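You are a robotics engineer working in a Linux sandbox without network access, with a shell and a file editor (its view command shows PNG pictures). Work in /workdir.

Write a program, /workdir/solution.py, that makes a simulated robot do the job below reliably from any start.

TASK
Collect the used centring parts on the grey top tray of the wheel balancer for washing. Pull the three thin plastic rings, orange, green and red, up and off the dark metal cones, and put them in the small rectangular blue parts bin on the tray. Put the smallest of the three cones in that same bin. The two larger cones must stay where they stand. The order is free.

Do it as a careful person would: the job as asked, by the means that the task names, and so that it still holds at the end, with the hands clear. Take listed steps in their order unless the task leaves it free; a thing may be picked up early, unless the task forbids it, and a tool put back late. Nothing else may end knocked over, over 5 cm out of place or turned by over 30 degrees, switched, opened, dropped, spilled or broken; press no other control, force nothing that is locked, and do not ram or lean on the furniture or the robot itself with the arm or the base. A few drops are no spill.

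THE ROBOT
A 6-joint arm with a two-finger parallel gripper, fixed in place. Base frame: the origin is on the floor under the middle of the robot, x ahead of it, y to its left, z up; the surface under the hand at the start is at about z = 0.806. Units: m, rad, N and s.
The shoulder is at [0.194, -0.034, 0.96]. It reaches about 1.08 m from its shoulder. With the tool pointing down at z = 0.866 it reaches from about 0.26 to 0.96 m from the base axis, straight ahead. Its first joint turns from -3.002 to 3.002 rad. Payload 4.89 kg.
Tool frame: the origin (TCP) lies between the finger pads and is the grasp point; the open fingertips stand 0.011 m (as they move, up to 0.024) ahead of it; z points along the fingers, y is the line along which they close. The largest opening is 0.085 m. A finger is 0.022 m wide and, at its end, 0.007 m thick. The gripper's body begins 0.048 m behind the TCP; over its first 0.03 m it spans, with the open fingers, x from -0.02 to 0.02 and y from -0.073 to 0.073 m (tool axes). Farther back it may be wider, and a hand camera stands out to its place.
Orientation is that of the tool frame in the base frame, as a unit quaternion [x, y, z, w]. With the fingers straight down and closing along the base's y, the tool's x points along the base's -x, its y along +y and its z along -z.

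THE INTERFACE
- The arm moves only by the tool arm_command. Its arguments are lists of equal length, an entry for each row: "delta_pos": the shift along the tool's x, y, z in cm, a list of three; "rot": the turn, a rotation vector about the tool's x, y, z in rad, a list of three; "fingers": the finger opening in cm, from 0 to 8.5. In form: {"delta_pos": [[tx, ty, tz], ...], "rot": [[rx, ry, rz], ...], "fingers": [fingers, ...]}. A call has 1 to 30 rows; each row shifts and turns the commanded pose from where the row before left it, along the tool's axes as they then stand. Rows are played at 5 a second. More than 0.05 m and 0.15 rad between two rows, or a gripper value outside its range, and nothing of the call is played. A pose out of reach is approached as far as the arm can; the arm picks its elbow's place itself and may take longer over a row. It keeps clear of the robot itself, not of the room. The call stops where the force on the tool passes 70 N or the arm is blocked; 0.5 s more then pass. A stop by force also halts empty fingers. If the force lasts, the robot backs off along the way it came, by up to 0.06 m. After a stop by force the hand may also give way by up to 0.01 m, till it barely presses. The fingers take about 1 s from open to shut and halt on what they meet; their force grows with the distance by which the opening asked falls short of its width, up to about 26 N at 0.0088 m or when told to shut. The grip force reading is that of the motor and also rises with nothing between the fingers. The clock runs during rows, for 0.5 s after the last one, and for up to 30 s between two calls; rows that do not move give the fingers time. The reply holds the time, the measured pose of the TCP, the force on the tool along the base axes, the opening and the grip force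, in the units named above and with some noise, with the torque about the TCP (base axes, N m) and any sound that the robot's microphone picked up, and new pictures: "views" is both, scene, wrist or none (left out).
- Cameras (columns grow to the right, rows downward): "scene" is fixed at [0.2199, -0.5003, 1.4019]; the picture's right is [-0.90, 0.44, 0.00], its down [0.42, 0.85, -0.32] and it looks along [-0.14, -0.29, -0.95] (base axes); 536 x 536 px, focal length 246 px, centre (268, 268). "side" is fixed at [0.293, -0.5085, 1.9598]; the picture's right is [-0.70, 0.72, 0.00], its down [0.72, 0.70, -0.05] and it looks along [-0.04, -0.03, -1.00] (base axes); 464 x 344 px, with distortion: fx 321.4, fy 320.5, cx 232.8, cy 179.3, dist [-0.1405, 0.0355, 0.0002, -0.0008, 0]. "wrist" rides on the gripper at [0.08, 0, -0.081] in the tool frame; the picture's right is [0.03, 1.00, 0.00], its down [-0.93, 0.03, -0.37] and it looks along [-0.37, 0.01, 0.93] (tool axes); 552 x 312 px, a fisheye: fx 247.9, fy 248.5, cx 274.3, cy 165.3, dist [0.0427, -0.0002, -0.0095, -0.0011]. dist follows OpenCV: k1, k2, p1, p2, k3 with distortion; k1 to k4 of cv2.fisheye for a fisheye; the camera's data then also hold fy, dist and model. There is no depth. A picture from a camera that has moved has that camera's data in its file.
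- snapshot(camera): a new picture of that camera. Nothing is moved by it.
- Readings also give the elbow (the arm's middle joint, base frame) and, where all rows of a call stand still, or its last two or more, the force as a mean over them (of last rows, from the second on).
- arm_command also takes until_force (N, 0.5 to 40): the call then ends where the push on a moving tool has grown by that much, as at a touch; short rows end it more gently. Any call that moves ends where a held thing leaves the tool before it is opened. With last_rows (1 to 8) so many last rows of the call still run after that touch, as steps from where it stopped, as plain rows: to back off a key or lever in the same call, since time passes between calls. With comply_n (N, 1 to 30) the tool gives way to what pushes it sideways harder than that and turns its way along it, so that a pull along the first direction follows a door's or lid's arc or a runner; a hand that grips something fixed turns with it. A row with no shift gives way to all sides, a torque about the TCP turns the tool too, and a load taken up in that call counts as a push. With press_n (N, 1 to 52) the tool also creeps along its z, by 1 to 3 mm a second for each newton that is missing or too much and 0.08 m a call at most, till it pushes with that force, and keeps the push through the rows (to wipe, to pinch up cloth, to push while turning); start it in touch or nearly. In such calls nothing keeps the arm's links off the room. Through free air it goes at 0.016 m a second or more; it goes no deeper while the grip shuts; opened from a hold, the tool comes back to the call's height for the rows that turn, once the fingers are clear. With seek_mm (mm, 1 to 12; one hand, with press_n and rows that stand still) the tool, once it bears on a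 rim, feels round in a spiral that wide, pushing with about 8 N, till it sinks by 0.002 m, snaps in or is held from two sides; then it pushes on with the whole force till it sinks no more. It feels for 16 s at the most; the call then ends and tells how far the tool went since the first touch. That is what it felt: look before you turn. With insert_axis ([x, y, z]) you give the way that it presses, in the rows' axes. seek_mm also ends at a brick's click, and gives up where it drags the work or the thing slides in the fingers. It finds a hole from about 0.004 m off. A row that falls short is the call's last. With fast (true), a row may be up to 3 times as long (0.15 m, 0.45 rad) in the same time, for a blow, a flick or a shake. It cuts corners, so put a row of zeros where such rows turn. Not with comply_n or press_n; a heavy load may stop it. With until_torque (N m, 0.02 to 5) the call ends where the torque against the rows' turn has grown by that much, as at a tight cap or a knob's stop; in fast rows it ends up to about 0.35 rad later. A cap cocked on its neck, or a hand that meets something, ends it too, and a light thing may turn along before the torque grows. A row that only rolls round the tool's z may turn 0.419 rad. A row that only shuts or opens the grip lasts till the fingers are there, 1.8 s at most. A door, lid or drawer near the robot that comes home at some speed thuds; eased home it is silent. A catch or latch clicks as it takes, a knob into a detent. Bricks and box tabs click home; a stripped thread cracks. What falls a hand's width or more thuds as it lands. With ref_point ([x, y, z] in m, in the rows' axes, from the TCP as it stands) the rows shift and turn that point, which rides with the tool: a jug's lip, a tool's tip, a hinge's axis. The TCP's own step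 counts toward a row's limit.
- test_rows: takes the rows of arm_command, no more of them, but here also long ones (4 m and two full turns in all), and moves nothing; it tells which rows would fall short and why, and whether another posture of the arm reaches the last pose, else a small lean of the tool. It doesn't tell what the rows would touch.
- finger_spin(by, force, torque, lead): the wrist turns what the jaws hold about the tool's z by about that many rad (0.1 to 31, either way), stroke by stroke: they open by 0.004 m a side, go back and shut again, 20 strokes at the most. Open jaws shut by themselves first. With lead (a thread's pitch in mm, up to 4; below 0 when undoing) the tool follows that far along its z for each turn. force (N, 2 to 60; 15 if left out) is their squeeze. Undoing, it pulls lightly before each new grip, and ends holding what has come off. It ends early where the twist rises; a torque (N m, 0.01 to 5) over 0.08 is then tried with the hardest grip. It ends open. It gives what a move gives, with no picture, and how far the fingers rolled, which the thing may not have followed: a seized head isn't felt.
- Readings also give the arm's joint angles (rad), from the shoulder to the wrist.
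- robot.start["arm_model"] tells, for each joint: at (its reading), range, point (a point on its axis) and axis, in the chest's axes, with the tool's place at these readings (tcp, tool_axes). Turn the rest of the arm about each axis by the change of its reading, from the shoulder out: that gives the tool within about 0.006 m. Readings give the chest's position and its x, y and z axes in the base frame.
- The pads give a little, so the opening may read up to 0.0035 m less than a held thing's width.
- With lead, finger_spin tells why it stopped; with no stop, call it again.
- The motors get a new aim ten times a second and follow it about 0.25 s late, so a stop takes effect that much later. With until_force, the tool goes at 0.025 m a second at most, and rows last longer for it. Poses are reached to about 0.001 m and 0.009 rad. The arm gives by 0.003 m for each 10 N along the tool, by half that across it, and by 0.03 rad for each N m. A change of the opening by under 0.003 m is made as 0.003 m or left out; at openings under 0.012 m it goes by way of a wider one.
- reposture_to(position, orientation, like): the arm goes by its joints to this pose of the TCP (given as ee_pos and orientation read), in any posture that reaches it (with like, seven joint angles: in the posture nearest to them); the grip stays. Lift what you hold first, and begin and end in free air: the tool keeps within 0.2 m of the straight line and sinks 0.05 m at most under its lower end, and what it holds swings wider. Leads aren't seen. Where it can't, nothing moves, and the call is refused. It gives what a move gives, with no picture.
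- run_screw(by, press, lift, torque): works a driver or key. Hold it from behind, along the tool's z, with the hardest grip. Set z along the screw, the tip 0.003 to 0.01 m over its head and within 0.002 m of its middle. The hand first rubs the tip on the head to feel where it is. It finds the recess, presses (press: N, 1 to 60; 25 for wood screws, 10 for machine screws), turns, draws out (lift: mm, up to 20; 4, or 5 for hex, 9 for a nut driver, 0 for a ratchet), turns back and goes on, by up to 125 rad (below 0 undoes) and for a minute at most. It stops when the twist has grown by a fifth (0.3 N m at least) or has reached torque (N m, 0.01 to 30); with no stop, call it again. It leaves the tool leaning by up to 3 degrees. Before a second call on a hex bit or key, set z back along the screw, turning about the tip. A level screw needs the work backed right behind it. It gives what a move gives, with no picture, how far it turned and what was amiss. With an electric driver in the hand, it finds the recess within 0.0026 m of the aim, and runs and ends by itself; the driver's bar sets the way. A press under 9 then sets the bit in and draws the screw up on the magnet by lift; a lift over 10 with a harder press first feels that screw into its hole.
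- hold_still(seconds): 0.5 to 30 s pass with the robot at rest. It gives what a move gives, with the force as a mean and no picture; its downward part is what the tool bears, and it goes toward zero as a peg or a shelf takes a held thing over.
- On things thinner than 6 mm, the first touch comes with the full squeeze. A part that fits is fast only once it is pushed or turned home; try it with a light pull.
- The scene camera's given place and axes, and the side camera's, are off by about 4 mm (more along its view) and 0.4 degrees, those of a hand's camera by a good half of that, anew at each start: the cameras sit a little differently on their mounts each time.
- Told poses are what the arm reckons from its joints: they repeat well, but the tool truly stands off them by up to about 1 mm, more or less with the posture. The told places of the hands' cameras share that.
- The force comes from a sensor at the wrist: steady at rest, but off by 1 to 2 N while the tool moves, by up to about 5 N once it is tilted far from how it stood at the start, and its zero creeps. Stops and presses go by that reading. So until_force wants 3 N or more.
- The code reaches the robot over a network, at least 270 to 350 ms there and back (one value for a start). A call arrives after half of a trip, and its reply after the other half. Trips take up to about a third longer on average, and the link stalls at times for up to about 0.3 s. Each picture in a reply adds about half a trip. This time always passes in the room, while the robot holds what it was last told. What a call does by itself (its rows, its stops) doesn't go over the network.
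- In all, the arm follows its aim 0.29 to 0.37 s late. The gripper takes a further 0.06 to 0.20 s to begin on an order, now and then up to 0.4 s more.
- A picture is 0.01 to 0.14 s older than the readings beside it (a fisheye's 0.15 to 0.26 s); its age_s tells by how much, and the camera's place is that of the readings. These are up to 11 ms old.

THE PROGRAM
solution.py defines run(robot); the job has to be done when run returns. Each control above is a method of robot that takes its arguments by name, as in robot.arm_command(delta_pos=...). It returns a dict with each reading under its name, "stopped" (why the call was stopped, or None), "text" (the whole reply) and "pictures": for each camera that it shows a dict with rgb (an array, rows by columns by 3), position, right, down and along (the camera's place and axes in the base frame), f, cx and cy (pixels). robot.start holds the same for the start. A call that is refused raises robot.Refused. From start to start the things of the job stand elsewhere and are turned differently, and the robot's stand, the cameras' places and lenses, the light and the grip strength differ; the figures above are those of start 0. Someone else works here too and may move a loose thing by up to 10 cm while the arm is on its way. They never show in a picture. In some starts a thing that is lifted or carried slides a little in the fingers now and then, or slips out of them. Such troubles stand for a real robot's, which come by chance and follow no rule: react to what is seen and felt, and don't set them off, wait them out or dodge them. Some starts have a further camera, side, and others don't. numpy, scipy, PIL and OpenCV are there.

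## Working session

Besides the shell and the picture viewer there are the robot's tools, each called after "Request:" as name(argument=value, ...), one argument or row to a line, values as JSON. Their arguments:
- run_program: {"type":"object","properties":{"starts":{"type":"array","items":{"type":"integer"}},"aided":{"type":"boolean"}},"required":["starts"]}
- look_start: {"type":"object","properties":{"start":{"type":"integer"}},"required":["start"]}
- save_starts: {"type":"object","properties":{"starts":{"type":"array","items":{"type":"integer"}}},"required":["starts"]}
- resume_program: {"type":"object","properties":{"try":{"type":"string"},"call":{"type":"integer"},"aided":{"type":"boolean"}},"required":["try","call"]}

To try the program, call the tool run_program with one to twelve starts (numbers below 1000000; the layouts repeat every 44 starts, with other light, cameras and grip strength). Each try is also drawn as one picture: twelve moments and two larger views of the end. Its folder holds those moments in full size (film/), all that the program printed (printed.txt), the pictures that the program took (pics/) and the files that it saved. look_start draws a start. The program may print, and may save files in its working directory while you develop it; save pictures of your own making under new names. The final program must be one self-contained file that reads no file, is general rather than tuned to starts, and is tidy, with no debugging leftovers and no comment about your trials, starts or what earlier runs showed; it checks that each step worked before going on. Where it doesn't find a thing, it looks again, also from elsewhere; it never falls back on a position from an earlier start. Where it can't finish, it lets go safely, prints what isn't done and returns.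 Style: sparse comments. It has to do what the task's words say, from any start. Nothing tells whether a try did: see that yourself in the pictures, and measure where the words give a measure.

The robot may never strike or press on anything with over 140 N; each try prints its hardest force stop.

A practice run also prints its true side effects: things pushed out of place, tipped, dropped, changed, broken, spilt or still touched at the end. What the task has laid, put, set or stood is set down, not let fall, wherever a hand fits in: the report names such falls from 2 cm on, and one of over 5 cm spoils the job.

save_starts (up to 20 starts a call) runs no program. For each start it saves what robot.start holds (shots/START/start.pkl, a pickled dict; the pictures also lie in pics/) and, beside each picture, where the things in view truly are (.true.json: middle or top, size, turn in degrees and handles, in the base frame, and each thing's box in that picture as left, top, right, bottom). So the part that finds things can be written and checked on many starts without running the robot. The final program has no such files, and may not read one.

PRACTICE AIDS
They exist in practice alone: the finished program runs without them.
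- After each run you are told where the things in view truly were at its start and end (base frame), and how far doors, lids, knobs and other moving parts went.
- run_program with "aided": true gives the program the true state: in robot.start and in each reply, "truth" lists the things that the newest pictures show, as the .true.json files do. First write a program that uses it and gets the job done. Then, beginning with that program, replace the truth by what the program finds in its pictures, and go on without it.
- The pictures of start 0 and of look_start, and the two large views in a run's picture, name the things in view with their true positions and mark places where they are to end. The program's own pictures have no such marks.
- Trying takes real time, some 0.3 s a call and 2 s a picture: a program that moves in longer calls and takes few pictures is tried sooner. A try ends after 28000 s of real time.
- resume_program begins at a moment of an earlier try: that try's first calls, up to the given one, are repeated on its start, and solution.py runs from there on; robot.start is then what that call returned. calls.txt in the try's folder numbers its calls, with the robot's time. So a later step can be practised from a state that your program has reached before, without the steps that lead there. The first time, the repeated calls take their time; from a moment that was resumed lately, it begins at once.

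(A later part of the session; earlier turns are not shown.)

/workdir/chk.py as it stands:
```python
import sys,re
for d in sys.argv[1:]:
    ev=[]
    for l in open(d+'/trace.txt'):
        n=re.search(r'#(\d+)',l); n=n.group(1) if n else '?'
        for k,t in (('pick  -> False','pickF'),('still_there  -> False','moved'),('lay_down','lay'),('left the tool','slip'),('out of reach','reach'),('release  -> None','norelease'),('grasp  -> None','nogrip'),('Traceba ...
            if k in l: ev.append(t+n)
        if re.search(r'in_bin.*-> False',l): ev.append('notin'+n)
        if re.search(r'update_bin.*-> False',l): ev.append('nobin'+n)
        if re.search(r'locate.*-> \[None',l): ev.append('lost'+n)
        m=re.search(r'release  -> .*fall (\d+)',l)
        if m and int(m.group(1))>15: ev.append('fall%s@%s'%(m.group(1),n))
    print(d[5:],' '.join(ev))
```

```bash
cd /workdir && python3 chk.py runs/027_* ; grep -H "restore_bin\|match_colours\|shed_cone\|put_down" runs/027_*/trace.txt | cut -c1-220; wc -l src/*.py; cat mk.sh; cat dev/wrap.py
```

```text
027_start43 notin39
027_start67 notin38
027_start70 notin41 nobin57 nobin59
027_start73 notin39
027_start76 notin38 nobin56
027_start83 slip34
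runs/027_start43/trace.txt:#9 match_colours [] -> None {'scene': -4.7, 'wrist': 1.9, 'side': -4.6} (0.1s)
runs/027_start43/trace.txt: #52 shed_cone [-6.3000] -> True  (0.0s)
runs/027_start43/trace.txt:#63 restore_bin [] -> None [Bin([ 0.136 -0.906  0.806] y144 s0.981) Bin([ 0.137 -0.906  0.806] y142 s0.966)] (0.2s)
runs/027_start67/trace.txt:#9 match_colours [] -> None {'scene': 2.3, 'wrist': 6.9, 'side': -0.5} (0.1s)
runs/027_start67/trace.txt: #51 shed_cone [-6.8100] -> True  (0.0s)
runs/027_start67/trace.txt:#61 restore_bin [] -> None [Bin([ 0.156 -0.752  0.802] y-77 s0.960) Bin([ 0.157 -0.753  0.802] y-77 s0.961)] (0.3s)
runs/027_start70/trace.txt:#12 match_colours [] -> None {'scene': -1.2, 'wrist': 3.0, 'side': -1.2} (0.3s)
runs/027_start70/trace.txt: #55 shed_cone [-6.0400] -> True  (0.0s)
runs/027_start73/trace.txt:#9 match_colours [] -> None {'scene': 1.7, 'wrist': 4.1, 'side': -1.3} (0.1s)
runs/027_start73/trace.txt: #52 shed_cone [-6.0400] -> True  (0.0s)
runs/027_start73/trace.txt:#62 restore_bin [] -> None [Bin([ 0.195 -0.787  0.801] y129 s0.973) Bin([ 0.193 -0.788  0.801] y129 s0.979)] (0.4s)
runs/027_start76/trace.txt:#9 match_colours [] -> None {'scene': -6.3, 'wrist': -4.4, 'side': -2.3} (0.1s)
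runs/027_start76/trace.txt: #54 shed_cone [-4.8700] -> True  (0.0s)
runs/027_start76/trace.txt:#67 restore_bin [] -> None [Bin([ 0.23  -0.773  0.818] y-92 s0.928) Bin([ 0.23  -0.772  0.818] y-92 s0.929)] (0.4s)
runs/027_start83/trace.txt:#9 match_colours [] -> None {'scene': -1.4, 'wrist': -0.1, 'side': 3.0} (0.1s)
runs/027_start83/trace.txt: #49 shed_cone [-5.8300] -> True  (0.0s)
  146 src/00_head.py
  194 src/10_things.py
  560 src/20_vision.py
  124 src/30_arm.py
  224 src/40_plan.py
  515 src/50_job.py
 1763 total
cd /workdir; cat src/*.py dev/wrap.py > solution.py; python3 -m py_compile solution.py


# ---- development logging
import pickle, time, traceback
np.set_printoptions(precision=3, suppress=True, linewidth=200)
_T = {}
_LOG = []
_OUT = []
def _say(*a):
    _OUT.append(' '.join(str(x) for x in a))
def _note(r):
    for x in r.get('truth') or []:
        if 'centre' not in x: continue
        if x['name'] == 'hub ring':
            _T['ring%.4f' % x['size'][0]] = x
        for k, n in (('eighty', 'small cone'), ('hundred mill', 'middle cone'), ('twenty', 'large cone'), ('bin', 'bin')):
            if k in x['name']: _T[n] = x
def _true(name):
    if name in RING_RADII:
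        ks = sorted(k for k in _T if k.startswith('ring'))
        return _T[ks[('orange ring', 'green ring', 'red ring').index(name)]] if len(ks) == 3 else None
    return _T.get(name)
def _fmt(x):
    if isinstance(x, Part): return 'Part(%s t%.0f r%.1f)' % (np.round(x.centre, 4).tolist(), np.degrees(x.tilt), 1e3 * x.wide)
    if isinstance(x, Bin): return 'Bin(%s y%.0f s%.3f)' % (x.centre, np.degrees(wrap(x.yaw)), x.scale)
    if isinstance(x, Pose): return 'Pose(%s l%.0f)' % (x.p, np.degrees(x.lean))
    if isinstance(x, Grasp): return 'Grasp(%s o%.0f held %s c%.2f)' % (_fmt(x.pose), 1e3 * x.opening, _fmt(x.held), x.cost)
    if isinstance(x, Release): return 'Release(%s fall %.0f)' % (_fmt(x.pose), 1e3 * x.fall)
    if isinstance(x, View): return 'V%d' % getattr(x, 'n', -1)
    if isinstance(x, (list, tuple)): return '[' + ' '.join(_fmt(y) for y in x) + ']'
    if isinstance(x, np.ndarray) and x.size > 6: return 'arr'
    if isinstance(x, float): return '%.4f' % x
    return str(x)
class _Robot:
    def __init__(self, r):
        self.r = r; self.start = r.start; self.Refused = r.Refused; self.n = 0
        _note(r.start); r.start['n'] = 0; _LOG.append(r.start)
    def __getattr__(self, k):
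        f = getattr(self.r, k)
        def g(**kw):
            r = f(**kw); self.n += 1; r['n'] = self.n; _note(r)
            _LOG.append(r)
            if r.get('stopped') or 'out of reach' in r['text']:
                _say('   #%d STOP' % self.n, (r.get('stopped') or r['text'][r['text'].find('out of reach'):])[:110], r.get('ee_pos'), r.get('contact_force'))
            if r.get('sound'): _say('   #%d SOUND' % self.n, r['sound'])
            return r
        return g
_depth = [0]
def _trace(cls, name, extra=None, args=True):
    f = getattr(cls, name)
    def g(self, *a, **k):
        t = time.process_time(); _depth[0] += 1
        try: r = f(self, *a, **k)
        finally: _depth[0] -= 1
        _say(' ' * _depth[0] + '#%d' % _R[0].n, name, _fmt(a) if args else '', '->', _fmt(r), extra(self, a, r) if extra else '', '(%.1fs)' % (time.process_time() - t))
        return r
    setattr(cls, name, g)
_vi = View.__init__
def _vinit(self, reply, camera, *a):
    _vi(self, reply, camera, *a); self.n = reply.get('n', -1)
View.__init__ = _vinit
def _err(name, part):
    t = _true(name)
    return '' if t is None or part is None else 'ERR %s tilt %s size %s' % (np.round(1e3 * (part.centre - t['centre']), 1), t.get('tilt'), t['size'])
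_trace(Job, 'survey', lambda s, a, r: (s.casts, s.tray))
_trace(Job, 'match_colours', lambda s, a, r: {k: round(float(v), 1) for k, v in s.casts.items()})
_trace(Job, 'put_down_here')
_trace(Job, 'shed_cone')
_trace(Job, 'restore_bin', lambda s, a, r: _fmt([s.bin, s.bin_home]))
_trace(Job, 'locate', lambda s, a, r: _err(a[0], r[0]))
_trace(Job, 'see_ring')
_trace(Job, 'touch_floor', args=False)
_trace(Job, 'calibrate', lambda s, a, r: (1e3 * s.mount, s.tray))
_trace(Job, 'neighbours', lambda s, a, r: 'tray %s %.1f' % (np.round(1e3 * s.tray.centre[:2], 1), 1e3 * s.tray.yaw), args=False)
_trace(Job, 'update_bin', lambda s, a, r: _fmt(s.bin) + (' ERR %s %.1f' % (np.round(1e3 * (s.bin.centre - _T['bin']['centre'])[:2], 1), np.degrees(wrap(s.bin.yaw - np.radians(_T['bin']['yaw'])))) if 'bin' in _T and s.bin else ''))
_trace(Job, 'still_there', args=False)
_trace(Job, 'pick', lambda s, a, r: 'w %.4f F %s' % (s.arm.width, s.arm.force), args=False)
_trace(Job, 'view_with_load', lambda s, a, r: _fmt(s.held) + ' w %.4f ' % s.arm.width + _err(a[0], s.arm.pose.carry(s.held)), args=False)
_trace(Job, 'set_down', args=False)
_trace(Job, 'lay_down', args=False)
_trace(Job, 'in_bin', lambda s, a, r: _fmt(s.stored.get(a[0])) + (_err(a[0], Pose(s.bin.centre, s.bin.axes).carry(s.stored[a[0]])) if r else ''))
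_trace(Planner, 'grasp', args=False)
_trace(Planner, 'release', args=False)
_trace(Arm, 'feel', lambda s, a, r: 'off %s' % np.round(1e3 * (s.pose.p - a[0].p), 1), args=False)
_trace(Arm, 'grip', lambda s, a, r: 'w %.4f F %s' % (s.width, s.force))
_R = [None]
_run = run
def run(robot):
    _R[0] = _Robot(robot)
    try:
        _run(_R[0])
    except Exception:
        _say(traceback.format_exc()); print(traceback.format_exc()[-600:])
    open('trace.txt', 'w').write('\n'.join(_OUT) + '\n')
    pickle.dump([dict(r) for r in _LOG], open('log.pkl', 'wb'))
```

```bash
cd /workdir && cat src/00_head.py src/10_things.py
```

```text
"""Puts the three hub rings and the smallest centring cone into the blue bin on the balancer's tray."""
from dataclasses import dataclass, replace
from functools import cached_property, lru_cache
from itertools import product

import cv2
import numpy as np
from scipy.optimize import least_squares, minimize
from scipy.spatial.transform import Rotation as Rot

UP = np.array([0.0, 0.0, 1.0])


# ---------------------------------------------------------------- geometry

def unit(v):
    v = np.asarray(v, float)
    return v / (np.linalg.norm(v, axis=-1, keepdims=True) + 1e-12)


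def wrap(a):
    return (a + np.pi) % (2 * np.pi) - np.pi


def heading(a):
    return np.stack([np.cos(a), np.sin(a), np.zeros_like(a)], -1)


def turn(axis, angle):
    return Rot.from_rotvec(np.asarray(axis, float) * angle).as_matrix()


def angle_between(a, b):
    return np.arccos(np.clip(np.sum(unit(a) * unit(b), -1), -1, 1))


def frame(z, x=None):
    """Axes with the given z, and x as near as possible to the given one."""
    z = unit(z)
    x = np.eye(3)[np.argmin(abs(z))] if x is None else np.asarray(x, float)
    x = unit(x - z * (x @ z))
    return np.column_stack([x, np.cross(z, x), z])


def circle(centre, axis, radius, n):
    return centre + radius * heading(np.arange(n) * 2 * np.pi / n) @ frame(axis).T


def lattice(*values):
    return np.stack(np.meshgrid(*values, indexing="ij"), -1).reshape(-1, len(values))


def dot(a, b):
    return np.sum(a * b, -1)


def excess(value, limit):
    return np.maximum(value - limit, 0)


def mm(length):
    return int(round(1000 * length))


def flat_distance(a, b):
    return np.linalg.norm((np.asarray(a) - b)[..., :2], axis=-1)


def box_distance(pts, low, high):
    d = np.maximum(np.subtract(low, pts), np.subtract(pts, high))
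    return np.linalg.norm(np.maximum(d, 0), axis=-1) + np.minimum(d.max(-1), 0)


def polygon_distance(a, b, corners):
    """Signed distance of the points (a, b) from a convex polygon that is listed anticlockwise."""
    best, inside = np.inf, True
    for (a0, b0), (a1, b1) in zip(corners, corners[1:] + corners[:1]):
        da, db = a1 - a0, b1 - b0
        t = np.clip(((a - a0) * da + (b - b0) * db) / (da * da + db * db), 0, 1)
        best = np.minimum(best, (a - a0 - t * da) ** 2 + (b - b0 - t * db) ** 2)
        inside = inside & (da * (b - b0) - db * (a - a0) > 0)
    return np.sqrt(best) * np.where(inside, -1, 1)


def climb(score, start, steps, evaluations=250):
    """Local maximum of score near start, and its value."""
    start, steps = np.asarray(start, float), np.asarray(steps, float)
    n = len(start)
    options = dict(initial_simplex=np.vstack([np.zeros(n), np.eye(n)]),
                   xatol=0.02, fatol=np.inf, maxfev=evaluations)
    best = minimize(lambda u: -score(start + u * steps), np.zeros(n), method="Nelder-Mead", options=options)
    return start + best.x * steps, -best.fun


def sample(image, px):
    """Values of an image at fractional pixels, zero outside it."""
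    flat = px.reshape(-1, 2).astype(np.float32)
    padded = np.vstack([flat, np.zeros((-len(flat) % 256, 2), np.float32)]).reshape(-1, 256, 2)
    values = cv2.remap(image, padded, None, cv2.INTER_LINEAR)
    return values.reshape((-1,) + image.shape[2:])[:len(flat)].reshape(px.shape[:-1] + image.shape[2:])


@dataclass
class Pose:
    """One pose of the tool, or many along the leading axis."""
    p: np.ndarray
    R: np.ndarray

    @classmethod
    def read(cls, reply):
        return cls(np.array(reply["ee_pos"], float), Rot.from_quat(reply["orientation"]).as_matrix())

    @classmethod
    def from_axes(cls, p, y, z):
        return cls(p, np.stack([np.cross(y, z), y, z], -1))

    def __getitem__(self, index):
        return Pose(self.p[index], self.R[index])

    @property
    def lean(self):
        return np.arccos(np.clip(-self.R[..., 2, 2], -1, 1))

    def world(self, pts):
        return pts @ np.swapaxes(self.R, -1, -2) + self.p[..., None, :]

    def shifted(self, by):
        return Pose(self.p + by, self.R)

    def backed(self, by):
        return self.shifted(-by * self.R[..., 2])

    def carry(self, part):
        return part.moved(self.p, self.R)

    def in_hand(self, part):
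        return part.moved(-self.R.T @ self.p, self.R.T)

    def line_to(self, goal, step=0.04):
        """Evenly spaced poses, one for each row of a straight move."""
        spin = Rot.from_matrix(self.R.T @ goal.R).as_rotvec()
        n = int(max(np.linalg.norm(goal.p - self.p) / step, np.linalg.norm(spin) / 0.14)) + 1
        return [Pose(self.p + t * (goal.p - self.p), self.R @ turn(spin, t)) for t in np.arange(1, n + 1) / n]

    def path_through(self, stops, step):
        return [pose for a, b in zip([self] + stops, stops) for pose in a.line_to(b, step)]


# ---------------------------------------------------------------- shapes

RING_RADII = {"orange ring": 0.0275, "green ring": 0.034, "red ring": 0.0365}
RING_WALL = 0.0055
CONE_RADII = {"small cone": (0.04, 0.025), "middle cone": (0.05, 0.03), "large cone": (0.06, 0.035)}
CONE_HEIGHT, CONE_BORE = 0.045, 0.02
USUAL_SCALE = 0.96
ROUGH_TRAY_HEIGHT = 0.81


@dataclass
class Placed:
    centre: np.ndarray
    yaw: float

    @cached_property
    def axes(self):
        return turn(UP, self.yaw)

    def world(self, pts):
        return np.asarray(pts, float) @ self.axes.T + self.centre

    def local(self, pts):
        return (pts - self.centre) @ self.axes


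@dataclass
class Tray(Placed):
    """Its centre lies on the tray's floor; the lanes run along y, with the console at -y."""
    HALF = np.array([0.376, 0.398])
    WALL, RIM = 0.012, 0.04
    DIVIDERS, DIVIDER_HALF, DIVIDER_TOP = (-0.1444, 0.1064), 0.004, 0.035
    LANES = lattice([-0.32, -0.26, -0.2, -0.08, -0.02, 0.04, 0.17, 0.24, 0.31], np.linspace(-0.32, 0.33, 12), [0])
    OVERVIEW = lattice([-0.25, -0.02, 0.24], [0.2, -0.16], [0])
    SCREEN = lattice([-0.14, -0.09, 0.15, 0.2], [-0.43], [0.2, 0.25, 0.37, 0.4])
    CONTROLS = [((0.042, -0.39, 0.06), (0.152, -0.367, 0.1)), ((-0.1, -0.39, 0.03), (-0.036, -0.352, 0.09))]
    FIXTURES = CONTROLS + [
        ((-0.15, -0.47, 0.0), (0.205, -0.389, 0.13)),      # console
        ((-0.18, -0.52, 0.13), (0.24, -0.42, 0.47)),       # monitor
        ((-0.9, -0.9, -0.1), (-0.27, -0.46, 0.1)),         # hinge of the hood
        ((-0.9, -0.9, 0.1), (-0.39, -0.46, 0.9)),          # hood
        ((-0.44, 0.315, -0.05), (-0.39, 0.365, 0.095))]    # distance arm

    def holds(self, pts, margin=0.0):
        return np.all(abs(self.local(pts)[..., :2]) < self.HALF - margin, -1)

    def wall_distance(self, pts):
        p = self.local(pts)
        across = abs(np.max(abs(p[..., :2]) - self.HALF, -1) - self.WALL / 2) - self.WALL / 2
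        lane = np.minimum(*[abs(p[..., 0] - x) for x in self.DIVIDERS]) - self.DIVIDER_HALF
        gaps = [np.stack([across, p[..., 2] - self.RIM], -1), np.stack([lane, p[..., 2] - self.DIVIDER_TOP], -1)]
        return np.minimum(*[box_distance(g, -1, 0) for g in gaps])

    def fixture_distance(self, pts):
        p = self.local(pts)
        low, high = p.reshape(-1, 3).min(0) - 0.1, p.reshape(-1, 3).max(0) + 0.1
        near = [box_distance(p, *b) for b in self.FIXTURES if np.all(b[0] < high) and np.all(b[1] > low)]
        return np.min(near + [np.full(p.shape[:-1], 0.1)], 0)


@dataclass
class Bin(Placed):
    """An open box; its centre lies on the tray, and its low end wall is at -y."""
    scale: float = USUAL_SCALE
    HALF = np.array([0.0523, 0.0802])
    HEIGHT, LOW_END, WALL, FLOOR = 0.0765, 0.039, 0.0032, 0.003
    extent = 0.1

    def faces(self):
        top = self.HEIGHT
        sides = [[(s, -1, 0), (s, 1, 0), (s, 1, top), (s, -1, top)] for s in (-1, 1)]
        ends = [[(-1, s, 0), (1, s, 0), (1, s, z), (-1, s, z)] for s, z in ((1, top), (-1, self.LOW_END))]
        floor = [[(-1, -1, 0), (1, -1, 0), (1, 1, 0), (-1, 1, 0)]]
        return self.world(self.scale * np.append(self.HALF, 1) * (sides + ends + floor))

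    def holds(self, point):
        p = self.local(point) / self.scale
        return bool(np.all(abs(p[:2]) < self.HALF - 0.006) and p[2] < self.HEIGHT)

    def distance(self, pts):
        p = self.local(pts) / self.scale
        out = abs(p[..., :2]) - self.HALF
        through = abs(out + self.WALL / 2) - self.WALL / 2
        end_top = np.where(p[..., 1] > 0, self.HEIGHT, self.LOW_END)
        side = np.stack([through[..., 0], out[..., 1], p[..., 2] - self.HEIGHT], -1)
        end = np.stack([out[..., 0], through[..., 1], p[..., 2] - end_top], -1)
        return self.scale * np.minimum(box_distance(side, -1, 0), box_distance(end, -1, 0))


@dataclass
class Part:
    """A ring or a cone: a bored body of revolution whose axis points from its wide end to its narrow end."""
    centre: np.ndarray
    axis: np.ndarray
    wide: float
    narrow: float
    bore: float
    height: float

    @classmethod
    def ring(cls, name, centre, axis, radius):
        outer = radius + RING_WALL / 2
        return cls(centre, unit(axis), outer, outer, outer - RING_WALL, 0.01 * radius / RING_RADII[name])

    @classmethod
    def cone(cls, name, foot, scale=USUAL_SCALE):
        wide, narrow, bore, height = scale * np.array(CONE_RADII[name] + (CONE_BORE, CONE_HEIGHT))
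        return cls(foot + UP * height / 2, UP, wide, narrow, bore, height)

    @property
    def is_ring(self):
        return self.wide == self.narrow

    @property
    def radius(self):
        return (self.narrow + self.bore) / 2

    @property
    def extent(self):
        return np.hypot(self.wide, self.height / 2)

    @property
    def tilt(self):
        return np.arccos(np.clip(abs(self.axis[2]) if self.is_ring else self.axis[2], -1, 1))

    def end(self, sign):
        return self.centre + sign * self.axis * self.height / 2

    @cached_property
    def rims(self):
        return np.vstack([circle(self.end(-1), self.axis, self.wide, 40), circle(self.end(1), self.axis, self.narrow, 40)])

    def moved(self, p, R):
        return replace(self, centre=p + R @ self.centre, axis=R @ self.axis)

    def distance(self, pts, solid=False):
        d = pts - self.centre
        z = d @ self.axis
        rho = np.sqrt(np.maximum(np.sum(d * d, -1) - z * z, 0))
        h, bore = self.height / 2, -self.wide if solid else self.bore
        return polygon_distance(rho, z, [(bore, -h), (self.wide, -h), (self.narrow, h), (bore, h)])


FINGER_HALF_WIDTH = 0.011
MAX_OPENING = 0.085


def tip_lead(opening):
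    """How far the fingertips stand ahead of the TCP."""
    return np.sqrt(0.0575 ** 2 - (opening / 2 - 0.0057) ** 2) - 0.033


def pad_edges(opening):
    """Points along the edges of the finger pads that face the hand's camera, in the tool frame."""
    near, far, tip, root = 0.0107, -0.0093, -0.0019, -0.0369
    lines = [((x, y, tip - 0.004), (x, y, root + 0.004)) for x, y in ((near, 0.0018), (near, 0.0072), (far, -0.0003))]
    lines += [((near, 0.002, z), (near, 0.007, z)) for z in (tip, root)]
    lines += [((0.0067, -0.0003, tip), (-0.0067, -0.0003, tip))]
    pts = np.array([np.linspace(a, b, 10) for a, b in lines]) + (0, opening / 2, tip_lead(opening))
    return np.vstack([pts, pts * (1, -1, 1)])


@lru_cache(maxsize=None)
def hand_links(opening_mm):
    """Points along the edges of each link of the fingers, in the tool frame."""
    y, tip = opening_mm / 2000, tip_lead(opening_mm / 1000)
    shut = 1 - opening_mm / 85
    knuckle = np.array([0.0306, -0.0835]) + 0.0317 * heading(0.8 * shut - 0.12)[:2]
    outlines = [
        (FINGER_HALF_WIDTH, 0.003, [(y, tip - 0.038), (y, tip), (y + 0.0075, tip), (y + 0.0075, tip - 0.038)]),
        (0.0065, 0.004, [(y + 0.0125, tip - 0.006), (y + 0.0125, tip - 0.038)]),
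        (0.0135, 0.004, [(y + 0.003, tip - 0.039), (y + 0.0125, tip - 0.039), (y + 0.027, tip - 0.0445),
                         (y + 0.031, tip - 0.049), knuckle + (0.0055, 0.003), knuckle + (0.004, -0.006)]),
        (0.018, 0.005, [(y + 0.0135, tip - 0.05), (0.02, -0.08)])]
    links = []
    for (half, gap, corners), side in product(outlines, (-1, 1)):
        corners = np.array(corners)
        line = np.vstack([np.linspace(a, b, 2 + int(np.linalg.norm(b - a) / gap)) for a, b in zip(corners, corners[1:])])
        pts = [(x, side * a, b) for x in (-half, half) for a, b in line]
        links.append(np.array(pts + [(x, side * a, b) for x in (-half / 2, 0, half / 2) for a, b in corners]))
    return links


@lru_cache(maxsize=None)
def hand_shape(opening_mm):
    """Points on the whole hand, in the tool frame, and the room that each wants around it."""
    palm = lattice([-0.015, 0.015], np.linspace(-0.02, 0.02, 5), [-0.049])
    camera = lattice([0.062, 0.074, 0.087, 0.1], [-0.014, 0, 0.014], [-0.08, -0.112])
    body = [circle(np.array([0, 0, z]), UP, 0.04, 16) for z in (-0.098, -0.13, -0.16)]
    groups = hand_links(opening_mm) + [palm, camera] + body
    room = [0] * 4 + [0.001] * 4 + [0.003] + [0.01] * 4
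    return np.vstack(groups), np.repeat(room, [len(g) for g in groups])
```

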